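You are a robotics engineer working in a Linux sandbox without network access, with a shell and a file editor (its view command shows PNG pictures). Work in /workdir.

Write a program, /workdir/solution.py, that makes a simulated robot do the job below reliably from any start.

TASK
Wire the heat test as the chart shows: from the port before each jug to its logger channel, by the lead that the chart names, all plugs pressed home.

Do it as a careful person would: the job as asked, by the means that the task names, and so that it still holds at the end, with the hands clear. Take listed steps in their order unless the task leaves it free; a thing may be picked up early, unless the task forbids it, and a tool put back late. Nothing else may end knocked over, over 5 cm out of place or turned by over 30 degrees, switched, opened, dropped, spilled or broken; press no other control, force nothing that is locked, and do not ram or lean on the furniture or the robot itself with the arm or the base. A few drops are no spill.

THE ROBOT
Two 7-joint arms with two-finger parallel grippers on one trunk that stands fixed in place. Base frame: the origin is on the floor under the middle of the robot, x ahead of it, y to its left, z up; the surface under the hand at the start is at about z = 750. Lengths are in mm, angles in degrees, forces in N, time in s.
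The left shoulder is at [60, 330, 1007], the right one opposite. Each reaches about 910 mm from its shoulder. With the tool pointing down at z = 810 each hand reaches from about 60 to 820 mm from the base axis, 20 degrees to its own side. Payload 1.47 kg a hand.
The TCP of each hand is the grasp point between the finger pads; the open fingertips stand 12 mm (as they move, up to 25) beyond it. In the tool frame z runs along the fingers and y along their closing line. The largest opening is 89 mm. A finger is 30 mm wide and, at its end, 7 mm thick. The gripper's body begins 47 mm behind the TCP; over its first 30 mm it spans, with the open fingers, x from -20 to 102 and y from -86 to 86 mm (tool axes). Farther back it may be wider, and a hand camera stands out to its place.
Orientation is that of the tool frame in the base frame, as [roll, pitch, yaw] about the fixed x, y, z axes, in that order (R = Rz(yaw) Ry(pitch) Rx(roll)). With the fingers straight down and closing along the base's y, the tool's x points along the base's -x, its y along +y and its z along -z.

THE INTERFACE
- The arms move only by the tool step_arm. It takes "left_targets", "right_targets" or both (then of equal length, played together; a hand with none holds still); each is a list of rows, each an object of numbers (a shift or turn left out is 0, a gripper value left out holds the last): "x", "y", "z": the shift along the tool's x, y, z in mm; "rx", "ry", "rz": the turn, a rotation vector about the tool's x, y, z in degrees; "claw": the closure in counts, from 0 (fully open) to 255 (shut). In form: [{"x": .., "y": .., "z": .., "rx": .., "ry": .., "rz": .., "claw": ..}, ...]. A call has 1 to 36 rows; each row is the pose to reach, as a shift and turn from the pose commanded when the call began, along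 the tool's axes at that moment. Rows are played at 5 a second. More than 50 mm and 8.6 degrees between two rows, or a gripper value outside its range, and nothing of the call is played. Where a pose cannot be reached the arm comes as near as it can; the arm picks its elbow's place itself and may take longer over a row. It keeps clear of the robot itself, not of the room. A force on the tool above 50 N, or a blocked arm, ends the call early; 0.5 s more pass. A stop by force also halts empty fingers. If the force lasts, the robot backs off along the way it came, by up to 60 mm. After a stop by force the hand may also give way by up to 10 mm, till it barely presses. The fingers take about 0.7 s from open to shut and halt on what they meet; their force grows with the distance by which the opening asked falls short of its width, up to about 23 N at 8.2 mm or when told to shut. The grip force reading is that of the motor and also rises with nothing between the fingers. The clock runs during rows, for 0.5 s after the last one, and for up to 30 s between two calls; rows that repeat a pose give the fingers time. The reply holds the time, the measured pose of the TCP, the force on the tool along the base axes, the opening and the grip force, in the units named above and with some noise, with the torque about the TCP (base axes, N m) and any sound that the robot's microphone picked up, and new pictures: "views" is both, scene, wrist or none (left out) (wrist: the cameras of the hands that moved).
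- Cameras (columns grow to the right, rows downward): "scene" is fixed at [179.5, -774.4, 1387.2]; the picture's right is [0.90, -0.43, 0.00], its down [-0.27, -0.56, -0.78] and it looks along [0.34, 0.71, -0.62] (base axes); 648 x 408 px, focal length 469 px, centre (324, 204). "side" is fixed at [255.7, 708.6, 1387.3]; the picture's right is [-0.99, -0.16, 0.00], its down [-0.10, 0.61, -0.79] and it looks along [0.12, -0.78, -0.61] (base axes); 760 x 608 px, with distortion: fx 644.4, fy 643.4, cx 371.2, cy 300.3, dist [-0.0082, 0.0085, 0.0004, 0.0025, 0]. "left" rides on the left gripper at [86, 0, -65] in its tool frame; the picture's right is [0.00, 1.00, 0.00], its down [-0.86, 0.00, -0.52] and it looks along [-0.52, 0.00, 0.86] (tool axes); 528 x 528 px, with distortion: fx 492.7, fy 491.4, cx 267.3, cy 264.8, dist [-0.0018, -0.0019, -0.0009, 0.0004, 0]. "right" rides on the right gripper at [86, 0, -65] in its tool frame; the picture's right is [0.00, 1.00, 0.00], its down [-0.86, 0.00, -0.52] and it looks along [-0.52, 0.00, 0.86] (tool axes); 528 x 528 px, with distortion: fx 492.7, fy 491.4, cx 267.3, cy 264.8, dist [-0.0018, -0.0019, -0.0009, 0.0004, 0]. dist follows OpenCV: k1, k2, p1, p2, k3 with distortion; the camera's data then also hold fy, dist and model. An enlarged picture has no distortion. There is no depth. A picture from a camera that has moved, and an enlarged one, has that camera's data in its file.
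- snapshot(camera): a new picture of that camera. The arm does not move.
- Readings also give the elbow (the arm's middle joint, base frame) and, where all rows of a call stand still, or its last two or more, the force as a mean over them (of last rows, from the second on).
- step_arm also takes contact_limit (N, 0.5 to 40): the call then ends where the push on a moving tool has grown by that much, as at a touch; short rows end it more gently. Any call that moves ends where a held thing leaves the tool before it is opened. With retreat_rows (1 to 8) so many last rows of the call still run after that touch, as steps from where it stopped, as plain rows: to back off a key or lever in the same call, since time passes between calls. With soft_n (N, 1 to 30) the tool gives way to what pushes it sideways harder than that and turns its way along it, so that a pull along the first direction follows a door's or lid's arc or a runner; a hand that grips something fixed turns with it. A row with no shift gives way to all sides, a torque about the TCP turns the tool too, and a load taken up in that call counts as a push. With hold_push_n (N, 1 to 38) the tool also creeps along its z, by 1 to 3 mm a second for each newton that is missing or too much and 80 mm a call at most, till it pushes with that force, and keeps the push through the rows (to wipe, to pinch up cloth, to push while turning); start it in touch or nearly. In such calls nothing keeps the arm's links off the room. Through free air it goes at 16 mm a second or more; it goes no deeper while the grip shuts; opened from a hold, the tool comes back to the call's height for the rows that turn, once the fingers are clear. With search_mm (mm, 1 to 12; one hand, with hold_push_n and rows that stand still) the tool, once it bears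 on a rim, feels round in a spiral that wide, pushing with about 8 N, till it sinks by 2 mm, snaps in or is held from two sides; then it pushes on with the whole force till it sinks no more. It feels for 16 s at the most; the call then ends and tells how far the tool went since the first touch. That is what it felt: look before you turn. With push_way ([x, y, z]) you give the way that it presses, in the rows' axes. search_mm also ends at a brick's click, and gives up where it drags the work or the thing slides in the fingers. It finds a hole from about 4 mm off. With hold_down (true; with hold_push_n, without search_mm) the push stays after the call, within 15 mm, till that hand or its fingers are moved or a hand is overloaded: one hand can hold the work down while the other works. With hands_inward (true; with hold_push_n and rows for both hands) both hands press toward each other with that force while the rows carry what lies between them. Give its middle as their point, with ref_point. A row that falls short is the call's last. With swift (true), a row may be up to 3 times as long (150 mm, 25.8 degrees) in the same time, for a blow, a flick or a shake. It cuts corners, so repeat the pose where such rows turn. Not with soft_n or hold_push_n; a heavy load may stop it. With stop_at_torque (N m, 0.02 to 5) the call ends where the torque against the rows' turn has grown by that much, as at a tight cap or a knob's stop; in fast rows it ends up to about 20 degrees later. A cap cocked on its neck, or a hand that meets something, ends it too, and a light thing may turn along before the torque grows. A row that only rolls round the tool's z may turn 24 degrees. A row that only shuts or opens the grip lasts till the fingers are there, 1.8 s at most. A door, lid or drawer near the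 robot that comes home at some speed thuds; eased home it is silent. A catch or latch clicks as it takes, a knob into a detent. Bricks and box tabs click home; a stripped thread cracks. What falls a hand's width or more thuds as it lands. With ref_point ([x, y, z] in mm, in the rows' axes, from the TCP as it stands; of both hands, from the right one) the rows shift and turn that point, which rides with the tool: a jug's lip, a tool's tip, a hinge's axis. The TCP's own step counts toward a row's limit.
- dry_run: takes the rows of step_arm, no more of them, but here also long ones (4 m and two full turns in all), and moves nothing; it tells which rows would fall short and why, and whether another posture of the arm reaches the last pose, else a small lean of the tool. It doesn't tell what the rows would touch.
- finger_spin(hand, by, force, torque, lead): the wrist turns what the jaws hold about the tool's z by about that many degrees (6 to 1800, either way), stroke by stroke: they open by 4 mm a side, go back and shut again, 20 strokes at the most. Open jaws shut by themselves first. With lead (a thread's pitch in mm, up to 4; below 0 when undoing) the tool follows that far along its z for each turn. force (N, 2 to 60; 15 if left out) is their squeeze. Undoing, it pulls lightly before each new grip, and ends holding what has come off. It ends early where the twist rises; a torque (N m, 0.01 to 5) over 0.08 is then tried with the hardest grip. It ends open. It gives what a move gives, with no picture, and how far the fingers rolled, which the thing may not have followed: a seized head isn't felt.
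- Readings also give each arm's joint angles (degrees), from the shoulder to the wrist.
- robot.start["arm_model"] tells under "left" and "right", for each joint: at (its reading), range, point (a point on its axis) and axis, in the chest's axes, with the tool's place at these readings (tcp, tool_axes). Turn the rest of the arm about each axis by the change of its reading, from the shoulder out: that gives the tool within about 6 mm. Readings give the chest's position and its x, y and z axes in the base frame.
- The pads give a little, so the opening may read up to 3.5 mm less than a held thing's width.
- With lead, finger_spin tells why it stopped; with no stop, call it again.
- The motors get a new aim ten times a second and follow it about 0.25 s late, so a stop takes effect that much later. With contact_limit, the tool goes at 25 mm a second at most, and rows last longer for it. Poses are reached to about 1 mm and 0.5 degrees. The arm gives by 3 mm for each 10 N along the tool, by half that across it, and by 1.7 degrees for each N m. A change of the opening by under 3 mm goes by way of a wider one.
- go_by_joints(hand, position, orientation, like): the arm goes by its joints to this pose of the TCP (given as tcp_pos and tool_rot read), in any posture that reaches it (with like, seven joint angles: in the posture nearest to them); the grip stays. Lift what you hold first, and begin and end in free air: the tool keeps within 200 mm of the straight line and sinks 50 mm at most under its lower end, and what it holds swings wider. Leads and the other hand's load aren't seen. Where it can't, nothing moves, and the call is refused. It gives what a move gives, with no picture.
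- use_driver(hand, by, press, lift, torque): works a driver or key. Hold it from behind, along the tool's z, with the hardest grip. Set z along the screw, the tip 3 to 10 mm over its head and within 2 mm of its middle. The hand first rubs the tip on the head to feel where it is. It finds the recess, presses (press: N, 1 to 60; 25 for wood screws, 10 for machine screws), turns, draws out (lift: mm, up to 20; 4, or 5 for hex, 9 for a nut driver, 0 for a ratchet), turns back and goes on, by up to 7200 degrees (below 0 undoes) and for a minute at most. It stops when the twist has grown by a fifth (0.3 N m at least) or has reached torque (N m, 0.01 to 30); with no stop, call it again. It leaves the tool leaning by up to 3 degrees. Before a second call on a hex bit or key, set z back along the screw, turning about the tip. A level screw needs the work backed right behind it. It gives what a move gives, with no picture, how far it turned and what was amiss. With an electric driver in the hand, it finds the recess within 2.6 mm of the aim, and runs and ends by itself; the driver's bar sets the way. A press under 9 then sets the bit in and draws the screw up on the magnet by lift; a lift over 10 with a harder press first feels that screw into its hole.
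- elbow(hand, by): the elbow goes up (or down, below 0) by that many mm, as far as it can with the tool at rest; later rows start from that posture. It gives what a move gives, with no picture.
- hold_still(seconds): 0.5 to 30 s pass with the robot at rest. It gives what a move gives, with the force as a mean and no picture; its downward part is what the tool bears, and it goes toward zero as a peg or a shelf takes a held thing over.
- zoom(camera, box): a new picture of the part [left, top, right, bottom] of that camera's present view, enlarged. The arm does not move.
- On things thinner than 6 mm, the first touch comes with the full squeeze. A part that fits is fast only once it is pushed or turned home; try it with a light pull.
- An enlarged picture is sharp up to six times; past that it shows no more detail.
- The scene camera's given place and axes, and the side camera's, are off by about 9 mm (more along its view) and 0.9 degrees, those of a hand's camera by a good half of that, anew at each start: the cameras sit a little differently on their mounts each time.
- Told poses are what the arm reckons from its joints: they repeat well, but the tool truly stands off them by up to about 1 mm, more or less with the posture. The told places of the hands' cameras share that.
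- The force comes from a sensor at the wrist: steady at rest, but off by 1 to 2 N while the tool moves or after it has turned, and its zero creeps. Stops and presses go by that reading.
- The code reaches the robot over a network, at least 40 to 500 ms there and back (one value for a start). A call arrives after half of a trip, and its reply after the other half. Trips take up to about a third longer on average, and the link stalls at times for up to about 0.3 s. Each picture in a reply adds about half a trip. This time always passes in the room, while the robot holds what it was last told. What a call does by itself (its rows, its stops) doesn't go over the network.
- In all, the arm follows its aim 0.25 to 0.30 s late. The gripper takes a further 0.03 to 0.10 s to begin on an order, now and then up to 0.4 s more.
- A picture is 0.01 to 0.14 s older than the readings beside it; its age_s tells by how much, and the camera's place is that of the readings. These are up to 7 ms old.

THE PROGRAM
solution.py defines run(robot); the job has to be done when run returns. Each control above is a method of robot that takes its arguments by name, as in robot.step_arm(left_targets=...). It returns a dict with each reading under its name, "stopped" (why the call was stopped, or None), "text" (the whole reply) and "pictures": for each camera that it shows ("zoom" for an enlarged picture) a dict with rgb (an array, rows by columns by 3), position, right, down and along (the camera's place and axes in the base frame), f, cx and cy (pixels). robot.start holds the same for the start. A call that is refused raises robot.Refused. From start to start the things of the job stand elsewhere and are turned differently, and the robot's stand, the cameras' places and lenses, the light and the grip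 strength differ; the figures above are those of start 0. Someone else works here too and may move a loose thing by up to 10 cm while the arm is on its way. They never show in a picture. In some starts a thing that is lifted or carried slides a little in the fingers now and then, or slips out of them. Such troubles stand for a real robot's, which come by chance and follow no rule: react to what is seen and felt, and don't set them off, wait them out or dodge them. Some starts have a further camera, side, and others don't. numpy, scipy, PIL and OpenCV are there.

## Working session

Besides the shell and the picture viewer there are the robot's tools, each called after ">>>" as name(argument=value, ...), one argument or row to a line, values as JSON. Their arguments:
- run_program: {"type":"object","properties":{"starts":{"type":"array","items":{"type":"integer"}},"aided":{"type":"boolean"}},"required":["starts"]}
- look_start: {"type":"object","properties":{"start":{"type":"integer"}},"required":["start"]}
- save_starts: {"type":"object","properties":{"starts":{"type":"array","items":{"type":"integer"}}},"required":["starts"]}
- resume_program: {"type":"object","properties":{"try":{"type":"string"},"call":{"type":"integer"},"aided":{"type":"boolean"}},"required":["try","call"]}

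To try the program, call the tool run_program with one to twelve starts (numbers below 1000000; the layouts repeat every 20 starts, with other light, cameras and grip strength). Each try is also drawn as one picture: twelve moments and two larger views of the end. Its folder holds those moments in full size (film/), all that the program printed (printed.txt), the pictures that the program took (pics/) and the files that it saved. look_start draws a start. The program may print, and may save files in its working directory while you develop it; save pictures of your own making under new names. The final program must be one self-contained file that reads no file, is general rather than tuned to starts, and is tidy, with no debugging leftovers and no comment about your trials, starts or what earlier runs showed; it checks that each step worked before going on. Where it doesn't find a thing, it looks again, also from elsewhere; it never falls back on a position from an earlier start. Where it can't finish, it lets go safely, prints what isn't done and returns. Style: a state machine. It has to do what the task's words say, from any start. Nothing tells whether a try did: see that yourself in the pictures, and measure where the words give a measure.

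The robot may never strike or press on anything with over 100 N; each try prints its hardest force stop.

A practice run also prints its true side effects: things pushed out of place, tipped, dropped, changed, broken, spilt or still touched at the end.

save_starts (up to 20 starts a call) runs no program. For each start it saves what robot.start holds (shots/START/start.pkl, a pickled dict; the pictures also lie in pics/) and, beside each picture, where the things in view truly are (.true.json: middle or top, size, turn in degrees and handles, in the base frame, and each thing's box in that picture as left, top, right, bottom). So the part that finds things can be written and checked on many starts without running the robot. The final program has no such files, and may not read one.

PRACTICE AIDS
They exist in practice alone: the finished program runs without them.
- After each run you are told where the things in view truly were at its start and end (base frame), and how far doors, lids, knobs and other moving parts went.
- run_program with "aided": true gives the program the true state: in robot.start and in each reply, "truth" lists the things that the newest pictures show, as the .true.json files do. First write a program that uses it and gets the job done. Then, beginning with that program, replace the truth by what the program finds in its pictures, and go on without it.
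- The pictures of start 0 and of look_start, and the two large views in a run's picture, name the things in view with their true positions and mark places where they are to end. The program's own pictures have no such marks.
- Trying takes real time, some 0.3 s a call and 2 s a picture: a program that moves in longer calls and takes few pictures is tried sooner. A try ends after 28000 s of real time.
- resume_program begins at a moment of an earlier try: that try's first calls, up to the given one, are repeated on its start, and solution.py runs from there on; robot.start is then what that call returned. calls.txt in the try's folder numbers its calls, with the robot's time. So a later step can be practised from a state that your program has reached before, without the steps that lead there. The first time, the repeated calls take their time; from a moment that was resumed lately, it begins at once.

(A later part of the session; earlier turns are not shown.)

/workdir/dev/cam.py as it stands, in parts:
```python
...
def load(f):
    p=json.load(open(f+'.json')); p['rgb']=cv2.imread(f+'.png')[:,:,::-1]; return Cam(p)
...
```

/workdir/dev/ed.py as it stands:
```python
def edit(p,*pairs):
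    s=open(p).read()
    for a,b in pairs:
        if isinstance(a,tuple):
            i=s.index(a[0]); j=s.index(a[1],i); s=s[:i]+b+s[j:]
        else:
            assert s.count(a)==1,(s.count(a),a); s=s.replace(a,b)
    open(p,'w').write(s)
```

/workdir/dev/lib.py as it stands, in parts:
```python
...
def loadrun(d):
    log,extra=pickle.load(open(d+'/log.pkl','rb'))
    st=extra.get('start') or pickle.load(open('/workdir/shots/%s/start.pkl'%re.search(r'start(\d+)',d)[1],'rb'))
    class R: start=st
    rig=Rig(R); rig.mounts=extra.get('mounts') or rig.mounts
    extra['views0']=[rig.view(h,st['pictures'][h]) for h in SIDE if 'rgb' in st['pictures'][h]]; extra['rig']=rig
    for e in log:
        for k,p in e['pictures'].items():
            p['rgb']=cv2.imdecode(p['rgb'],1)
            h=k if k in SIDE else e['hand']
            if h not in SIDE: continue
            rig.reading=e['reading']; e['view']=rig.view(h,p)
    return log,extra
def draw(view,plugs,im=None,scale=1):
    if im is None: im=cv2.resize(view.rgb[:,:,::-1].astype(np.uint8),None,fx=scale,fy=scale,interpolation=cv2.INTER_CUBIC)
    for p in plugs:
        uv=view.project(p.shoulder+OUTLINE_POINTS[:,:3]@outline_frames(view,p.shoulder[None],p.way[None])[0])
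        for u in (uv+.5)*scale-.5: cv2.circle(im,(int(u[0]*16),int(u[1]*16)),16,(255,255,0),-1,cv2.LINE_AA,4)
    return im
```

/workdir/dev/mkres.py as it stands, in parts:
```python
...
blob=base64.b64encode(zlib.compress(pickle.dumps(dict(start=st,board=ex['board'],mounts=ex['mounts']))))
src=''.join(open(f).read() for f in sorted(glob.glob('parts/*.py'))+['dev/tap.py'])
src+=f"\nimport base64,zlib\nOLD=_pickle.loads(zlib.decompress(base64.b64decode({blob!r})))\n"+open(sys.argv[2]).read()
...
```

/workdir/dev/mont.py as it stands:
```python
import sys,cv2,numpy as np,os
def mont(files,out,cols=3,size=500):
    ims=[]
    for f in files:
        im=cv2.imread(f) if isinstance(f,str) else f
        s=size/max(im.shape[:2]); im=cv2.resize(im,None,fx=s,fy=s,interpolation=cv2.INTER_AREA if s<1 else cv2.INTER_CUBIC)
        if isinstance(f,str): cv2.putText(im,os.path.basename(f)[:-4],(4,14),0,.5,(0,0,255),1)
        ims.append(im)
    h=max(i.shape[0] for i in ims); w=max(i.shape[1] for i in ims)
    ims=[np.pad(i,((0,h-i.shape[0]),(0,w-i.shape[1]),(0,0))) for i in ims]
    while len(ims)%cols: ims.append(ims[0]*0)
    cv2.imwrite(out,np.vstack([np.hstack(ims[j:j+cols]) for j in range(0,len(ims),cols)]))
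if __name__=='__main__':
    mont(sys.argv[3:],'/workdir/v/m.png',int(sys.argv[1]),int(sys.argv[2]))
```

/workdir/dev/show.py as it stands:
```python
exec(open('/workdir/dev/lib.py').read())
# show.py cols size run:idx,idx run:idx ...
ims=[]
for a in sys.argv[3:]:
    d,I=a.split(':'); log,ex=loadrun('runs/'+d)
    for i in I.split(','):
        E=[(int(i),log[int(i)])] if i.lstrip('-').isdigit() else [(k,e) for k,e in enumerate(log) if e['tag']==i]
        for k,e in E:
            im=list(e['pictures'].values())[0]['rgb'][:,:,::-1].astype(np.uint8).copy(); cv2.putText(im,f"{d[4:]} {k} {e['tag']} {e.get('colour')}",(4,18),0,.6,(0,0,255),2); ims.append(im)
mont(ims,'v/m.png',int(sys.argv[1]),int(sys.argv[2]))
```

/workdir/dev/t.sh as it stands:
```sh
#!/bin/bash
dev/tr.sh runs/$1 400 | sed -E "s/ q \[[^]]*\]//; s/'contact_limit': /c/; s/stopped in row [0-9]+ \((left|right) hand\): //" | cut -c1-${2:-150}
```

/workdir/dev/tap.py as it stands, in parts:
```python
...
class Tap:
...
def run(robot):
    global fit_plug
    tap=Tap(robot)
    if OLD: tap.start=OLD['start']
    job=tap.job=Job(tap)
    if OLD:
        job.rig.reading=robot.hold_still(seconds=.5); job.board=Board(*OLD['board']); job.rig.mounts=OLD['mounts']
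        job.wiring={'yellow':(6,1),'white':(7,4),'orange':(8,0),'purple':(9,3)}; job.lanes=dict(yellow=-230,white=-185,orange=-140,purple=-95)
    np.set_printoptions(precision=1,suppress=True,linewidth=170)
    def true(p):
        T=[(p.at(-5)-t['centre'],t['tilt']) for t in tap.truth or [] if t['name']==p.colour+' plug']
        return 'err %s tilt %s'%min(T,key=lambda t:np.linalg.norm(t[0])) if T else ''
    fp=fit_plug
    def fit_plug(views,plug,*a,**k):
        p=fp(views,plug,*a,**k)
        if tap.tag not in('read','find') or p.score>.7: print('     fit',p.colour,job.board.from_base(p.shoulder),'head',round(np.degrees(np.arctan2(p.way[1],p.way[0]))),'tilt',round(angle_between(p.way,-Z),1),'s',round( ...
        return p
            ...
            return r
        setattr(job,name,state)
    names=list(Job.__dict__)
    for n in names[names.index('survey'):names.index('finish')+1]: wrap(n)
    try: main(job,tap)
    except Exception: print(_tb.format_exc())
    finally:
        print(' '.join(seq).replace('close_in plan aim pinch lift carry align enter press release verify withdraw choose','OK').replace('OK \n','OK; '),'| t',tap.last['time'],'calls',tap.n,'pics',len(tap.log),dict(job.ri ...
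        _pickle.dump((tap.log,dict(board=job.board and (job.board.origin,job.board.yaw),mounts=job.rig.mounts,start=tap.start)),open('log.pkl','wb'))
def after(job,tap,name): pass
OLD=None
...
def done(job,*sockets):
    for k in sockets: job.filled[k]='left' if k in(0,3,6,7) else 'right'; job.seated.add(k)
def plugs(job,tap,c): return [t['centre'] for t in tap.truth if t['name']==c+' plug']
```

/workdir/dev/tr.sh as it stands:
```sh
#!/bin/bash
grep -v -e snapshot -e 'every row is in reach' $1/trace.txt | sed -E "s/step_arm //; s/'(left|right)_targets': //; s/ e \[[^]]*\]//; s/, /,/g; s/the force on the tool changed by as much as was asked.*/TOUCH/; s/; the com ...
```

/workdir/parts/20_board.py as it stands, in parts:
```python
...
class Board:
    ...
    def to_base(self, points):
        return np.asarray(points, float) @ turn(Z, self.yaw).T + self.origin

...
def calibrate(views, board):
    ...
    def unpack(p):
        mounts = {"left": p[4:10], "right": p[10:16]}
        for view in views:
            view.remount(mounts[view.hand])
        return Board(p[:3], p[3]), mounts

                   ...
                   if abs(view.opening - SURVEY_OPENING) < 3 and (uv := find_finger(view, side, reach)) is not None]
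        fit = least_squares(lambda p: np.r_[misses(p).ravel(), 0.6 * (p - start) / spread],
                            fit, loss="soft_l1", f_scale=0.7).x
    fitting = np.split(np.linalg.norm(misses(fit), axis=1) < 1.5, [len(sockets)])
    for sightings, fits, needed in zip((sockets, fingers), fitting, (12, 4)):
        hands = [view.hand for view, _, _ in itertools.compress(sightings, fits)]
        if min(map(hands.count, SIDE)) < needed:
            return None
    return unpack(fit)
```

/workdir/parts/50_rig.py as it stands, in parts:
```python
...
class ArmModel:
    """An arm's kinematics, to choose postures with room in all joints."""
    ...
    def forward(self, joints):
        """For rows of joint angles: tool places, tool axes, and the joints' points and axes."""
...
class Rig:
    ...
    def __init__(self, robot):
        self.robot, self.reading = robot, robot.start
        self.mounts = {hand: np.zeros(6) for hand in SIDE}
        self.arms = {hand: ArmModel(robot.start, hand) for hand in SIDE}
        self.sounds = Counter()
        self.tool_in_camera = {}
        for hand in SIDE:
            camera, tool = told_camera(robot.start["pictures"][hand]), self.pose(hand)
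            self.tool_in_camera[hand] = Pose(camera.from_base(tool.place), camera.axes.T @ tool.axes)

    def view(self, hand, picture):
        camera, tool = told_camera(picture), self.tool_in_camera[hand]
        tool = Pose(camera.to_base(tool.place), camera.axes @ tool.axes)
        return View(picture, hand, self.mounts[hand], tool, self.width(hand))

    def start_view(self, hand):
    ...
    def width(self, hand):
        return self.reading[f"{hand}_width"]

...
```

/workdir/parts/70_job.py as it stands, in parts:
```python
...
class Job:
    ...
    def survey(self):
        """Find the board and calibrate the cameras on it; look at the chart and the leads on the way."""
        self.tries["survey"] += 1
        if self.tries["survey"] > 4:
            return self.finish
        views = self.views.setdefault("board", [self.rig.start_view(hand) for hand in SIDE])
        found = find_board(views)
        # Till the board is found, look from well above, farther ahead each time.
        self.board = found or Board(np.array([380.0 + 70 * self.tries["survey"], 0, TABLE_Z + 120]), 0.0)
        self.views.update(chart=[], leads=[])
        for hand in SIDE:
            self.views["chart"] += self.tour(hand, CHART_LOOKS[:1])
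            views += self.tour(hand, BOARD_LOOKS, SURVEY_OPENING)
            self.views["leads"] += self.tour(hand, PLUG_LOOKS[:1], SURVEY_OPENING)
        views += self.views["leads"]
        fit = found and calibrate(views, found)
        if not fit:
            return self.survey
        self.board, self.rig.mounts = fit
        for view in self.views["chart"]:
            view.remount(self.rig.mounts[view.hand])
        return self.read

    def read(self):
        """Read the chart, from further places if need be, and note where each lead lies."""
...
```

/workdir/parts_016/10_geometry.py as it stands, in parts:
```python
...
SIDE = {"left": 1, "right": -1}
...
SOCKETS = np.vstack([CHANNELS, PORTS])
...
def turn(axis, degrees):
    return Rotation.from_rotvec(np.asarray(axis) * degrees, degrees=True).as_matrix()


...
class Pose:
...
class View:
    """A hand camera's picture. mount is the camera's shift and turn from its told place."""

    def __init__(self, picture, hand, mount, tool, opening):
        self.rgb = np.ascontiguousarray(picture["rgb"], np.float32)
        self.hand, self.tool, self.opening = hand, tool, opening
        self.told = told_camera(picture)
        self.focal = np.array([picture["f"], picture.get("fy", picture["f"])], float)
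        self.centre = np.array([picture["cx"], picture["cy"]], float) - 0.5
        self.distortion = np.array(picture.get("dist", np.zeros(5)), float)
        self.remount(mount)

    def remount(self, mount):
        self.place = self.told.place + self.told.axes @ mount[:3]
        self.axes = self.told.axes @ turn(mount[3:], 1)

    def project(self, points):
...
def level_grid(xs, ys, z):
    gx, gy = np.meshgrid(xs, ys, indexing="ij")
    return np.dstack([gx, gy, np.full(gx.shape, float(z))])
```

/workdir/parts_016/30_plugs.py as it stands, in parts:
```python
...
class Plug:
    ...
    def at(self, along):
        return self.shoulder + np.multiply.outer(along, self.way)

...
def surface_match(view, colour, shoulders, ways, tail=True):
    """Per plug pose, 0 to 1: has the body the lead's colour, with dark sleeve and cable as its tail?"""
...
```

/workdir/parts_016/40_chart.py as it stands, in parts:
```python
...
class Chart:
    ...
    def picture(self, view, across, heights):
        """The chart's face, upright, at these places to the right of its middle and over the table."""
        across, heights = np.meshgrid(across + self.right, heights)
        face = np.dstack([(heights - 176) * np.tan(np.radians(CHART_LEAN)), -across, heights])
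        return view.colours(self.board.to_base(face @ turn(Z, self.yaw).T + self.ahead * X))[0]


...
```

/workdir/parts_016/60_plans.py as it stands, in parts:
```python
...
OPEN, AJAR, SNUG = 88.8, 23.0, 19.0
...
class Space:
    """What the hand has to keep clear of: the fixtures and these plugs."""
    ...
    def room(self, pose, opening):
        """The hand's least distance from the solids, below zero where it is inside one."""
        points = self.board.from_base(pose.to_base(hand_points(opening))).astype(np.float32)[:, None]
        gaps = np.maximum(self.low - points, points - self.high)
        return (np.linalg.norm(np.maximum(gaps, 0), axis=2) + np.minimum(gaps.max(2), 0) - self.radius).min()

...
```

```bash
cd /workdir; python - <<'EOF'
exec(open('dev/ed.py').read())
edit('parts/10_geometry.py',
('''    """A hand camera's picture. mount is the camera's shift and turn from its told place."""

    def __init__(self, picture, hand, mount, tool, opening):
        self.rgb = np.ascontiguousarray(picture["rgb"], np.float32)
''','''    """A hand camera's picture, with the tool's pose and the fingers' opening at that time."""

    def __init__(self, picture, hand, tool, opening):
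        self.rgb = self.raw = np.ascontiguousarray(picture["rgb"], np.float32)
'''),
('''        self.remount(mount)

    def remount(self, mount):
        self.place = self.told.place + self.told.axes @ mount[:3]
        self.axes = self.told.axes @ turn(mount[3:], 1)
''','''        self.place, self.axes = self.told.place, self.told.axes

    def remount(self, mount):
        """Allow for the camera's shift and turn from its told place."""
        self.place = self.told.place + self.told.axes @ mount[:3]
        self.axes = self.told.axes @ turn(mount[3:], 1)

    def balance(self, gains):
        """Take out the camera's colour cast; overexposed values stay at the top."""
        channels = [np.interp(values, [0, 225 / max(gain, 1), 255], [0, 225 * min(gain, 1), 255])
                    for values, gain in zip(cv2.split(self.raw), gains)]
        self.rgb = np.dstack(channels).astype(np.float32)
'''))
edit('parts/20_board.py',
('''    return unpack(fit)
''','''    return unpack(fit)


PLATE_TINT = np.array([0.88, 1.0, 1.15])


def colour_gains(views, board):
    """For each camera the gains with which the board's plate has its usual blue-grey."""
    ys = np.r_[100:140:4, 192:250:4]
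    plate = board.to_base(level_grid(np.arange(-50.0, 20.0, 4.0), np.r_[-ys, ys], 9))
    gains = {}
    for hand in SIDE:
        samples = [view.colours(plate) for view in views if view.hand == hand]
        colours = np.vstack([rgb[seen & (rgb.max(2) < 248) & (rgb.min(2) > 40)] for rgb, seen in samples] + [PLATE_TINT])
        gains[hand] = PLATE_TINT / np.median(colours / colours[:, 1:2], 0)
    return gains
'''))
EOF
dev/t.sh 020_start32 170 | grep -n -i "force\|pop\|thud" | head -30; python dev/show.py 3 528 020_start32:109,110,111,112,114,115
```

```text
1559:1051 go_by_joints left {} t 1916.4 [567.0,208.5,992.0] [-176.6,16.1,-87.5] F [0.6,0.9,-2.3] w 25.6 ['stops so far: 1,the hardest at 64 N','stopped (left hand): the force 
1630:1099 right {10} t 2013.9 [328.4,-33.8,980.0] [179.0,-43.3,-88.6] F [0.7,-0.2,1.1] w 23.7 ['heard: pop','stops so far: 3,the hardest at 74 N','the force on the tool passed
1631:1100 go_by_joints right {} t 2015.8 [358.1,-159.6,1050.0] [-180.0,-31.1,-89.8] F [-0.2,0.2,0.1] w 28.8 ['heard: thud','stops so far: 3,the hardest at 74 N']
1771:1185 right {3} t 2168.3 [360.0,-96.9,1038.2] [178.6,-26.0,-81.9] F [6.4,26.0,-14.6] w 68.8 ['stops so far: 5,the hardest at 74 N','the force on the tool passed its limit 
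1772:1187 right {5} t 2170.1 [353.5,-103.6,1037.2] [177.4,-28.5,-76.5] F [5.2,24.6,-13.8] w 89.3 ['stops so far: 6,the hardest at 74 N','the force on the tool passed its limit
1773:1189 right {4} t 2172.1 [355.6,-120.2,1043.8] [179.5,-16.0,-86.7] F [1.6,-0.4,0.1] w 88.8 ['heard: thud,thud','stops so far: 7,the hardest at 74 N','the force on the toolTraceback (most recent call last):
  File "/workdir/dev/show.py", line 5, in <module>
    d,I=a.split(':'); log,ex=loadrun('runs/'+d)
                             ~~~~~~~^^^^^^^^^^^
  File "<string>", line 11, in loadrun
  File "<string>", line 637, in view
TypeError: View.__init__() takes 5 positional arguments but 6 were given
```

View /workdir/v/m.png

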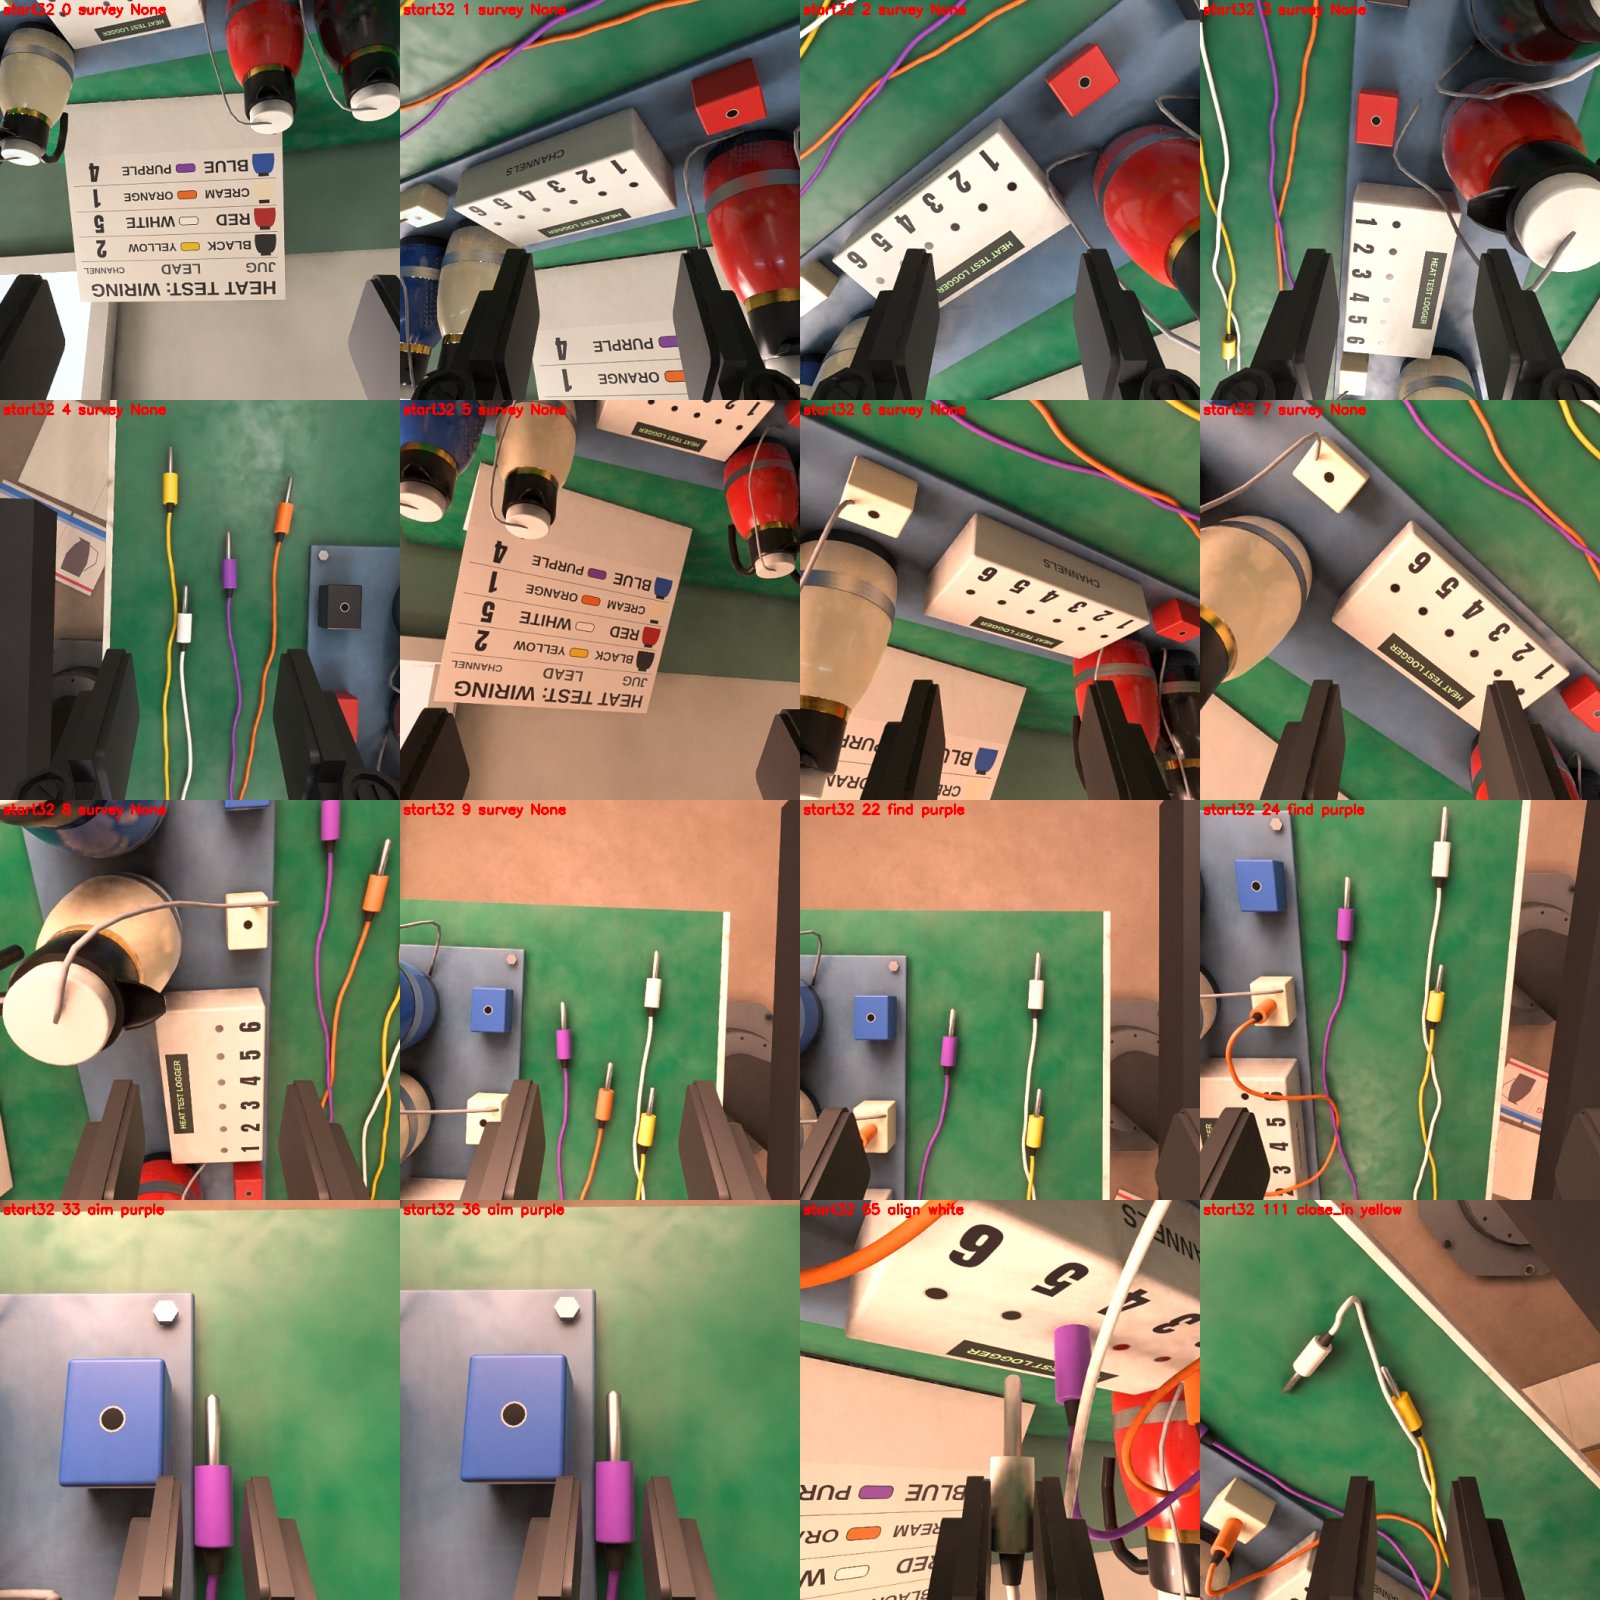

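```bash
cd /workdir; python - <<'EOF'
exec(open('dev/ed.py').read())
edit('parts/50_rig.py',
('''        self.mounts = {hand: np.zeros(6) for hand in SIDE}
''','''        self.mounts = {hand: np.zeros(6) for hand in SIDE}
        self.gains = {hand: np.ones(3) for hand in SIDE}
'''),
('''        return View(picture, hand, self.mounts[hand], tool, self.width(hand))
''','''        view = View(picture, hand, tool, self.width(hand))
        self.correct(view)
        return view

    def correct(self, view):
        view.remount(self.mounts[view.hand])
        view.balance(self.gains[view.hand])
'''))
edit('parts/70_job.py',
('''        for view in self.views["chart"]:
            view.remount(self.rig.mounts[view.hand])
''','''        self.rig.gains = {hand: self.rig.gains[hand] * colour_gains(views, hand, self.board) for hand in SIDE}
        for view in views + self.views["chart"]:
            self.rig.correct(view)
'''))
edit('parts/20_board.py',
(('def colour_gains','    return gains\n'),'''def colour_gains(views, hand, board):
    """The gains with which the board's plate has its usual blue-grey in this hand's views."""
    ys = np.r_[100:140:4, 192:250:4]
    plate = board.to_base(level_grid(np.arange(-50.0, 20.0, 4.0), SIDE[hand] * ys, 9))
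    samples = [view.colours(plate) for view in views if view.hand == hand]
    colours = np.vstack([rgb[seen & (rgb.max(2) < 248) & (rgb.min(2) > 40)] for rgb, seen in samples] + [PLATE_TINT])
    return PLATE_TINT / np.median(colours / colours[:, 1:2], 0)
@@'''),('@@    return gains\n',''))
edit('dev/lib.py',
('''rig.reading=e['reading']; e['view']=rig.view(h,p)
''','''rig.reading=e['reading']; e['view']=rig.view(h,p)
    S=[e['view'] for e in log if e['tag']=='survey' and 'view' in e]
    if extra.get('gains') or S and extra.get('board'):
        rig.gains=extra['gains']=extra.get('gains') or {h:colour_gains(S,h,Board(*extra['board'])) for h in SIDE}
        for e in log:
            if 'view' in e: rig.correct(e['view'])
'''))
edit('dev/tap.py',("mounts=job.rig.mounts,","mounts=job.rig.mounts,gains=job.rig.gains,"),("job.rig.mounts=OLD['mounts']","job.rig.mounts=OLD['mounts']; job.rig.gains=OLD.get('gains') or job.rig.gains"),
("job.seated.add(k)","job.seated.add(k); job.mouths[k]=job.board.to_base(SOCKETS[k])"))
EOF
python dev/show.py 3 528 020_start32:109,110,111,112,114,115; dev/t.sh 020_start32 170 | grep -n "pic 110" 
```

```text
(no output)
```

View /workdir/v/m.png

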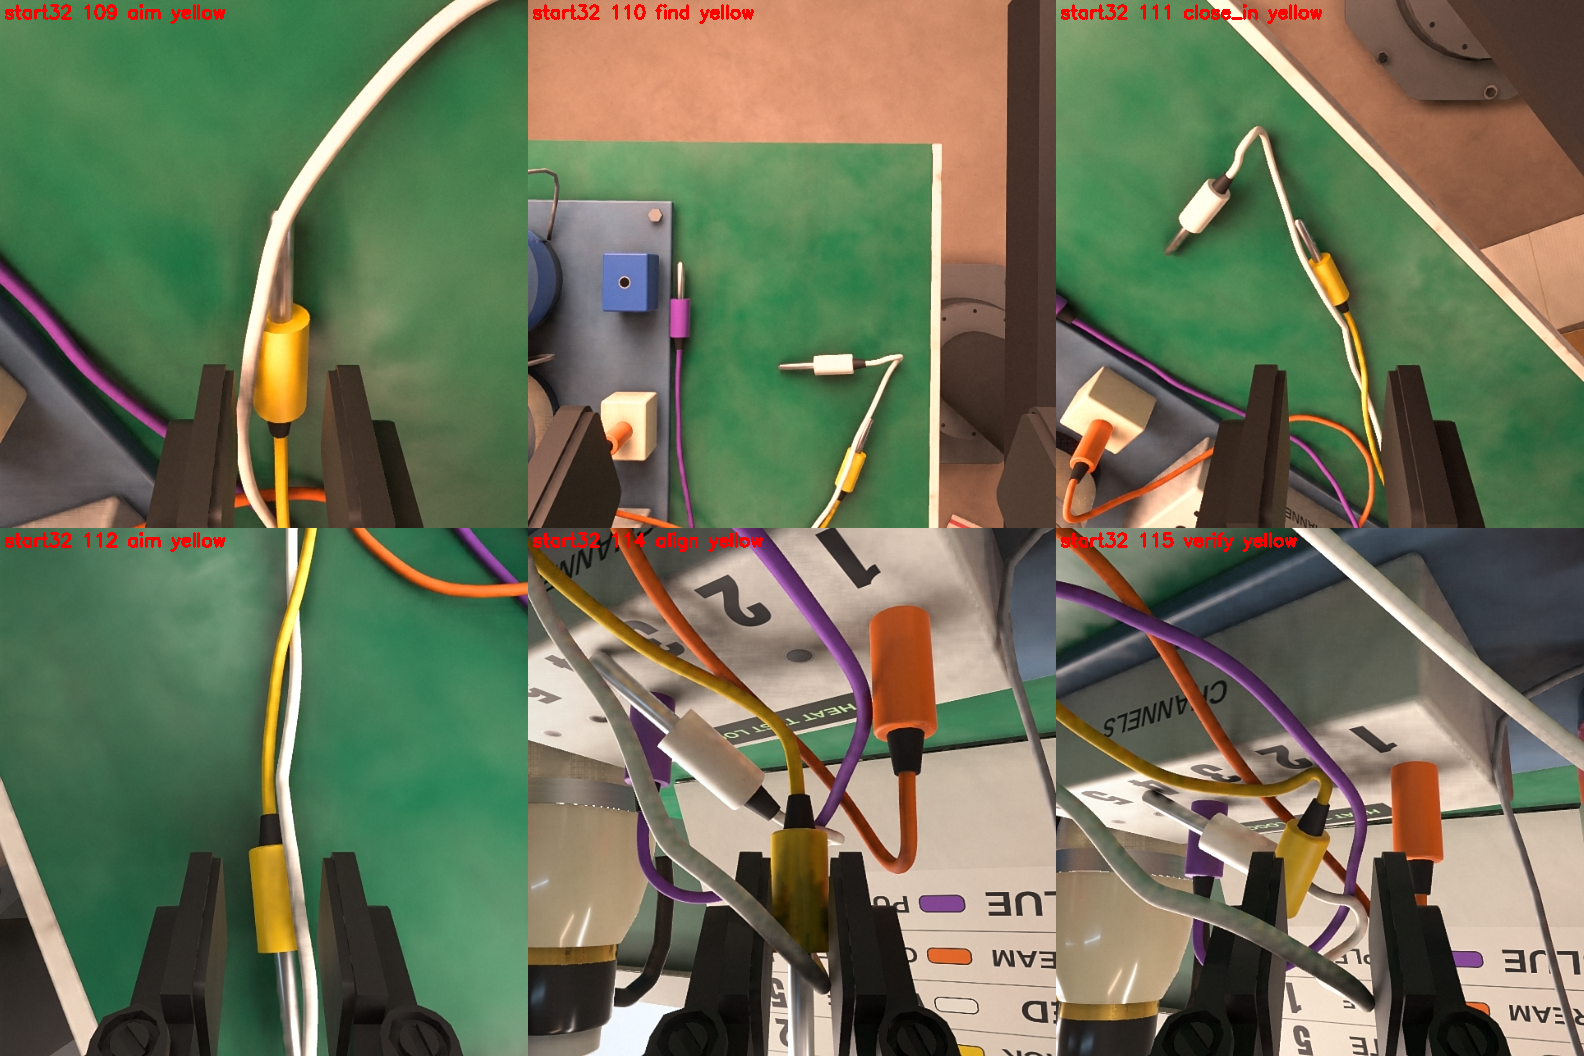

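```bash
cd /workdir; cat > dev/flip.py <<'EOF'
exec(open('/workdir/dev/lib.py').read())
np.set_printoptions(precision=2)
R=[]
for d in sorted(sum((glob.glob('runs/'+a+'*') for a in ('011','016','018','019','020')),[])):
    log,ex=loadrun(d)
    for i,e in enumerate(log):
        if e['tag']=='aim':
            v=e['view']; p0=Plug(*e['plug'])
            p=fit_plug([v],p0,np.diag([2.5,2.5,.5]),[3*Z,np.cross(Z,p0.way)],stiffness=.001,tail=False)
            s=surface_match(v,p.colour,np.array([p.shoulder,p.at(-30.)]),np.array([p.way,-p.way]))
            R.append((s[1]/(s[0]+.01),d[5:],i,p.colour,s,round(p.score,2)))
R.sort(key=lambda r:-r[0])
print(len(R))
for r in R[:25]: print(round(r[0],2),*r[1:])
print(np.percentile([r[0] for r in R],[50,90,95]))
R.sort(key=lambda r:r[-1])
for r in R[:25]: print(round(r[0],2),*r[1:])
EOF
python dev/flip.py; dev/t.sh 020_start32 170 | sed -n '1545,1562p;1605,1632p'
```

```text
379
2.26 020_start32 112 yellow [0.32 0.75] 0.94
1.99 020_start32 194 yellow [0.28 0.58] 0.81
1.87 020_start32 240 white [0.15 0.31] 0.82
1.73 020_start32 243 white [0.16 0.29] 0.83
1.7 020_start32 237 white [0.13 0.23] 0.79
1.69 020_start32 176 white [0.19 0.34] 0.83
1.59 016_start18 30 white [0.26 0.43] 0.69
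1.57 020_start32 231 white [0.62 1.  ] 0.95
1.54 020_start32 173 white [0.26 0.41] 0.82
1.53 020_start32 188 yellow [0.31 0.49] 0.89
1.43 020_start32 234 white [0.17 0.26] 0.81
1.43 020_start32 191 yellow [0.4  0.59] 1.08
1.4 020_start27 33 orange [0.08 0.12] 0.83
1.37 020_start32 304 orange [0.33 0.47] 0.9
1.36 020_start32 182 yellow [0.05 0.09] 0.85
1.22 020_start32 200 yellow [0.45 0.56] 0.94
0.99 020_start27 36 orange [1. 1.] 0.98
0.96 011_start18 50 white [0.41 0.41] 1.03
0.94 020_start32 197 yellow [0.18 0.18] 0.72
0.79 020_start32 246 white [0.45 0.36] 0.79
0.75 020_start32 170 white [0.57 0.44] 1.02
0.72 020_start32 185 yellow [0.17 0.13] 0.82
0.65 011_start11 36 white [0.63 0.42] 1.05
0.62 011_start19 35 white [0.82 0.51] 1.12
0.59 011_start11 24 orange [1.  0.6] 1.21
[0.18 0.53 0.8 ]
0.11 020_start32 293 orange [0.17 0.02] 0.41
0.47 020_start32 284 orange [0.09 0.05] 0.54
1.59 016_start18 30 white [0.26 0.43] 0.69
0.3 020_start32 142 white [0.73 0.22] 0.71
0.94 020_start32 197 yellow [0.18 0.18] 0.72
0.5 016_start2 37 orange [0.35 0.18] 0.77
1.7 020_start32 237 white [0.13 0.23] 0.79
0.79 020_start32 246 white [0.45 0.36] 0.79
0.37 020_start32 252 yellow [0.13 0.05] 0.8
1.99 020_start32 194 yellow [0.28 0.58] 0.81
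1.43 020_start32 234 white [0.17 0.26] 0.81
0.23 020_start32 203 yellow [0.29 0.07] 0.81
1.87 020_start32 240 white [0.15 0.31] 0.82
1.54 020_start32 173 white [0.26 0.41] 0.82
0.72 020_start32 185 yellow [0.17 0.13] 0.82
1.73 020_start32 243 white [0.16 0.29] 0.83
1.69 020_start32 176 white [0.19 0.34] 0.83
1.4 020_start27 33 orange [0.08 0.12] 0.83
0.29 020_start32 249 yellow [0.45 0.13] 0.83
1.36 020_start32 182 yellow [0.05 0.09] 0.85
0.25 018_start0 94 purple [0.22 0.06] 0.85
0.23 018_start0 89 purple [0.24 0.06] 0.85
0.17 018_start0 79 purple [0.77 0.13] 0.85
0.16 018_start0 76 purple [0.75 0.12] 0.87
0.07 018_start0 97 purple [0.85 0.06] 0.87
1043 left {8} t 1899.6 [443.1,-16.2,796.6] [-179.8,0.0,167.9] F [0.3,0.1,0.5] w 20.8 
== aim yellow left 1 Grasp(along=-15,lean=0,facing=1,roll=0,spare=6)
     fit yellow [-89.9 -96.1   7.7] head 167 tilt 89.0 s 0.82 moved [-0.8 -1.5  0.2] err [-0.5 -0.1 -0.1] tilt 82
== pinch yellow left 1 
1045 left {10,c3} t 1902.8 [442.2,-18.8,789.8] [179.8,-0.1,166.9] F [-0.2,-0.1,2.0] w 20.8 ["TOUCH
1046 left {1} t 1904.1 [442.2,-19.1,789.8] [179.9,-0.1,166.9] F [-0.3,-0.7,2.4] w 16.3 
1047 left {12,c3} t 1905.7 [442.0,-19.3,790.0] [179.8,-0.1,166.9] F [-0.3,-0.3,2.6] w 16.3 ["TOUCH
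== drag yellow left 1 
1048 left {9,c8} t 1908.5 [434.9,-48.3,792.8] [179.7,-0.3,166.9] F [-1.6,1.8,6.6] w 16.0 
== back_off yellow left 1 
1049 left {1} t 1910.6 [434.8,-48.2,794.2] [179.7,-0.2,166.9] F [-0.4,0.6,0.7] w 21.1 
== choose yellow left 1 
== find yellow left None 
1050 left {10} t 1913.6 [434.2,-47.3,1026.1] [179.9,-0.1,167.0] F [0.0,-0.2,0.0] w 20.8 
1051 go_by_joints left {} t 1916.4 [567.0,208.5,992.0] [-176.6,16.1,-87.5] F [0.6,0.9,-2.3] w 25.6 ['stops so far: 1,the hardest at 64 N','stopped (left hand): the force 
1052 dry_run left {11} left hand would fall short: row 9,10,11 (row 9: joint 7 at its end (1 is at the shoulder); short by 22.0 mm and 7.0 degrees; another posture of the
1053 go_by_joints left {} t 1920.5 [363.3,651.8,1052.8] [179.8,-21.2,120.2] F [0.2,0.2,0.4] w 22.1 ['stops so far: 1,the hardest at 64 N']
1054 left {1} t 1921.7 [363.5,650.0,1051.2] [179.9,-21.1,120.1] F [0.1,0.1,0.1] w 22.1 ['stops so far: 1,the hardest at 64 N']
== plan yellow right 1 
1082 right {4} t 1975.9 [374.8,-26.2,1030.6] [-179.9,-1.2,179.7] F [-0.7,-0.6,1.3] w 23.2 ['stops so far: 1,the hardest at 64 N']
1083 go_by_joints right {} t 1979.0 [393.1,-21.3,1069.9] [179.6,-45.0,-21.3] F [0.1,-0.2,-0.1] w 23.2 ['stops so far: 1,the hardest at 64 N']
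1085 right {8} t 1982.3 [424.6,-19.8,800.5] [-179.6,-44.9,-21.8] F [0.0,-0.2,0.2] w 23.2 ['stops so far: 1,the hardest at 64 N']
== aim yellow right 1 
     fit yellow [ -62.2 -114.8    7.4] head -29 tilt 89.2 s 0.82 moved [ 1.1 -0.3 -0.1] err [19.1 -7.1 -0.4] tilt 81
== pinch yellow right 1 
1087 right {10,c3} t 1985.9 [426.1,-17.5,784.7] [179.9,-45.2,-28.7] F [0.1,-0.5,1.4] w 23.2 ['stops so far: 1,the hardest at 64 N']
1088 right {1} t 1987.2 [426.0,-17.7,784.7] [179.8,-45.3,-28.6] F [-0.2,-1.2,0.9] w 16.3 ['stops so far: 1,the hardest at 64 N']
1089 right {6,c3} t 1989.1 [425.9,-17.3,782.1] [179.9,-45.1,-28.7] F [-0.4,-1.3,2.2] w 16.8 ['stops so far: 1,the hardest at 64 N',"TOUCH
1090 right {1} t 1990.4 [425.8,-17.4,782.3] [179.9,-45.2,-28.7] F [0.0,-0.8,1.2] w 15.2 ['stops so far: 1,the hardest at 64 N']
== lift yellow right 1 
1091 right {3} t 1991.9 [413.0,-10.5,832.1] [-179.7,-44.8,-28.9] F [0.1,0.1,-0.4] w 15.2 ['stops so far: 1,the hardest at 64 N']
== carry yellow right 1 
1093 right {22} t 1999.0 [503.5,72.9,877.3] [-176.3,42.3,-148.0] F [-1.8,-0.4,0.7] w 15.2 ['stops so far: 2,the hardest at 64 N','the arm was blocked']
== align yellow right 1 
     mouth [-0.  0.  0.] held [-11.4  -0.   23.6] 45.2
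== back_off yellow right 1 
1094 right {8} t 2001.5 [401.9,66.0,911.9] [-176.0,42.4,-148.2] F [2.6,-5.7,-1.6] w 15.2 ['stops so far: 2,the hardest at 64 N']
== lay_down yellow right 1 
1096 right {16} t 2006.6 [315.8,-21.2,807.8] [179.9,-45.2,-89.3] F [2.4,0.0,0.7] w 14.7 ['stops so far: 2,the hardest at 64 N']
1097 right {12,c3} t 2009.8 [317.8,-24.4,782.8] [-180.0,-45.1,-89.8] F [3.1,0.3,1.0] w 14.7 ['stops so far: 2,the hardest at 64 N',"TOUCH
1098 right {1} t 2011.1 [316.9,-23.7,781.8] [180.0,-45.2,-89.8] F [1.3,0.2,0.3] w 23.2 ['stops so far: 2,the hardest at 64 N']
== choose yellow right 1 
== find yellow right None 
1099 right {10} t 2013.9 [328.4,-33.8,980.0] [179.0,-43.3,-88.6] F [0.7,-0.2,1.1] w 23.7 ['heard: pop','stops so far: 3,the hardest at 74 N','the force on the tool passed
1100 go_by_joints right {} t 2015.8 [358.1,-159.6,1050.0] [-180.0,-31.1,-89.8] F [-0.2,0.2,0.1] w 28.8 ['heard: thud','stops so far: 3,the hardest at 74 N']
1102 right {2} t 2017.6 [358.0,-158.6,1050.0] [180.0,-31.3,-89.9] F [-0.4,0.4,-0.1] w 88.3 ['stops so far: 3,the hardest at 74 N']
```

```bash
cd /workdir; grep -E "^(1050|1051|1093|1099) " runs/020_start32/trace.txt | cut -c1-420; cat > dev/swing.py <<'EOF'
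exec(open('/workdir/dev/lib.py').read())
import ast
for d in sorted(sum((glob.glob('runs/'+a+'*') for a in sys.argv[1:]),[])):
    log,ex=pickle.load(open(d+'/log.pkl','rb')); st=ex['start']; board=Board(*ex['board']); sp=Space(board,[])
    arms={h:ArmModel(st,h) for h in SIDE}; q={h:np.array(st[h+'_joint angles']) for h in SIDE}
    out=[]; tag=''
    for l in open(d+'/trace.txt'):
        if l.startswith('=='): tag=l.split()[1]
        m=re.match(r'(\d+) (\w+) (left|right) .* q (\[[^]]*\])',l)
        if not m: continue
        h=m[3]; n=np.array(ast.literal_eval(m[4]),float)
        if m[2]=='go_by_joints':
            P,A,_,_=arms[h].forward(np.linspace(q[h],n,12))
            r=[sp.room(Pose(p,a),OPEN) for p,a in zip(P,A)]
            out.append((round(float(min(r))),int(np.argmin(r)),int(m[1]),h[0],tag,int(abs(n-q[h]).max())))
        q[h]=n
    print(d[5:],len(out),sorted(out)[:4])
EOF
python dev/swing.py 018 020
```

```text
1050 step_arm left {'left_targets': 10} t 1913.6 [434.2, -47.3, 1026.1] [179.9, -0.1, 167.0] F [0.0, -0.2, 0.0] w 20.8 q [-18, 44, 91, 91, -44, 90, -119] e [0.01, 0.0, 0.0] 
1051 go_by_joints left {} t 1916.4 [567.0, 208.5, 992.0] [-176.6, 16.1, -87.5] F [0.6, 0.9, -2.3] w 25.6 q [-32, 20, 61, 98, -34, 80, -51] e [-0.01, 0.1, 0.06] ['stops so far: 1, the hardest at 64 N', 'stopped (left hand): the force on the tool passed its limit at 64 N (the readings are from after the stop); the commanded pose is now the measured one']
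1093 step_arm right {'right_targets': 22} t 1999.0 [503.5, 72.9, 877.3] [-176.3, 42.3, -148.0] F [-1.8, -0.4, 0.7] w 15.2 q [-79, -34, 129, 120, 83, 1, 131] e [-0.03, -0.16, -0.01] ['stops so far: 2, the hardest at 64 N', 'stopped in row 22 (right hand): the arm was blocked; the commanded pose is now the measured one']
1099 step_arm right {'right_targets': 10} t 2013.9 [328.4, -33.8, 980.0] [179.0, -43.3, -88.6] F [0.7, -0.2, 1.1] w 23.7 q [-61, -40, 104, 98, 5, 100, 125] e [0.13, 0.04, -0.04] ['heard: pop', 'stops so far: 3, the hardest at 74 N', 'stopped in row 10 (right hand): the force on the tool passed its limit at 74 N (the readings are from after the stop); the commanded pose is now the measured one']
018_start0 58 [(20, 0, 35, 'r', 'survey', 32), (21, 0, 16, 'l', 'survey', 41), (35, 0, 250, 'l', 'withdraw', 140), (47, 2, 654, 'l', 'withdraw', 169)]
018_start3 67 [(18, 1, 35, 'r', 'survey', 59), (20, 0, 16, 'l', 'survey', 47), (39, 0, 287, 'l', 'withdraw', 153), (63, 0, 329, 'l', 'withdraw', 172)]
018_start5 42 [(21, 0, 16, 'l', 'survey', 36), (24, 0, 35, 'r', 'survey', 30), (54, 0, 1, 'r', 'survey', 228), (68, 0, 2, 'l', 'survey', 202)]
018_start9 58 [(19, 0, 35, 'r', 'survey', 40), (23, 0, 16, 'l', 'survey', 29), (48, 3, 568, 'l', 'withdraw', 168), (64, 0, 380, 'r', 'find', 67)]
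020_start20 48 [(0, 8, 190, 'l', 'align', 60), (1, 3, 193, 'l', 'align', 60), (2, 3, 82, 'l', 'align', 49), (3, 8, 79, 'l', 'align', 50)]
020_start21 46 [(3, 3, 61, 'l', 'align', 44), (4, 8, 58, 'l', 'align', 43), (19, 0, 16, 'l', 'survey', 65), (22, 0, 35, 'r', 'survey', 57)]
020_start22 48 [(0, 8, 186, 'l', 'align', 50), (3, 3, 189, 'l', 'align', 48), (8, 3, 82, 'l', 'align', 55), (8, 8, 79, 'l', 'align', 57)]
020_start24 46 [(-2, 7, 58, 'l', 'align', 46), (-1, 4, 61, 'l', 'align', 43), (19, 0, 35, 'r', 'survey', 60), (19, 4, 146, 'l', 'align', 59)]
020_start26 47 [(-1, 3, 166, 'l', 'align', 47), (-1, 8, 163, 'l', 'align', 46), (13, 8, 58, 'l', 'align', 71), (16, 3, 61, 'l', 'align', 69)]
020_start27 52 [(-13, 8, 75, 'l', 'align', 53), (-11, 3, 78, 'l', 'align', 54), (-3, 5, 161, 'l', 'align', 56), (2, 6, 158, 'l', 'align', 59)]
020_start28 44 [(-8, 8, 143, 'l', 'align', 52), (-6, 3, 146, 'l', 'align', 52), (21, 0, 16, 'l', 'survey', 33), (25, 0, 35, 'r', 'survey', 29)]
020_start31 45 [(-1, 3, 145, 'l', 'align', 46), (-1, 8, 142, 'l', 'align', 46), (4, 7, 58, 'l', 'align', 47), (7, 4, 61, 'l', 'align', 46)]
020_start32 205 [(-15, 4, 61, 'l', 'align', 57), (-13, 6, 1041, 'l', 'plan', 209), (-13, 7, 58, 'l', 'align', 56), (-3, 0, 1053, 'l', 'find', 135)]
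020_start34 47 [(-3, 8, 187, 'l', 'align', 46), (0, 3, 190, 'l', 'align', 47), (2, 8, 79, 'l', 'align', 47), (3, 4, 82, 'l', 'align', 47)]
020_start35 45 [(-16, 7, 58, 'l', 'align', 56), (-12, 4, 61, 'l', 'align', 55), (-2, 3, 145, 'l', 'align', 46), (0, 8, 142, 'l', 'align', 47)]
020_start39 50 [(-3, 7, 79, 'l', 'align', 46), (-1, 4, 82, 'l', 'align', 43), (13, 7, 186, 'l', 'align', 57), (16, 0, 35, 'r', 'survey', 63)]
```

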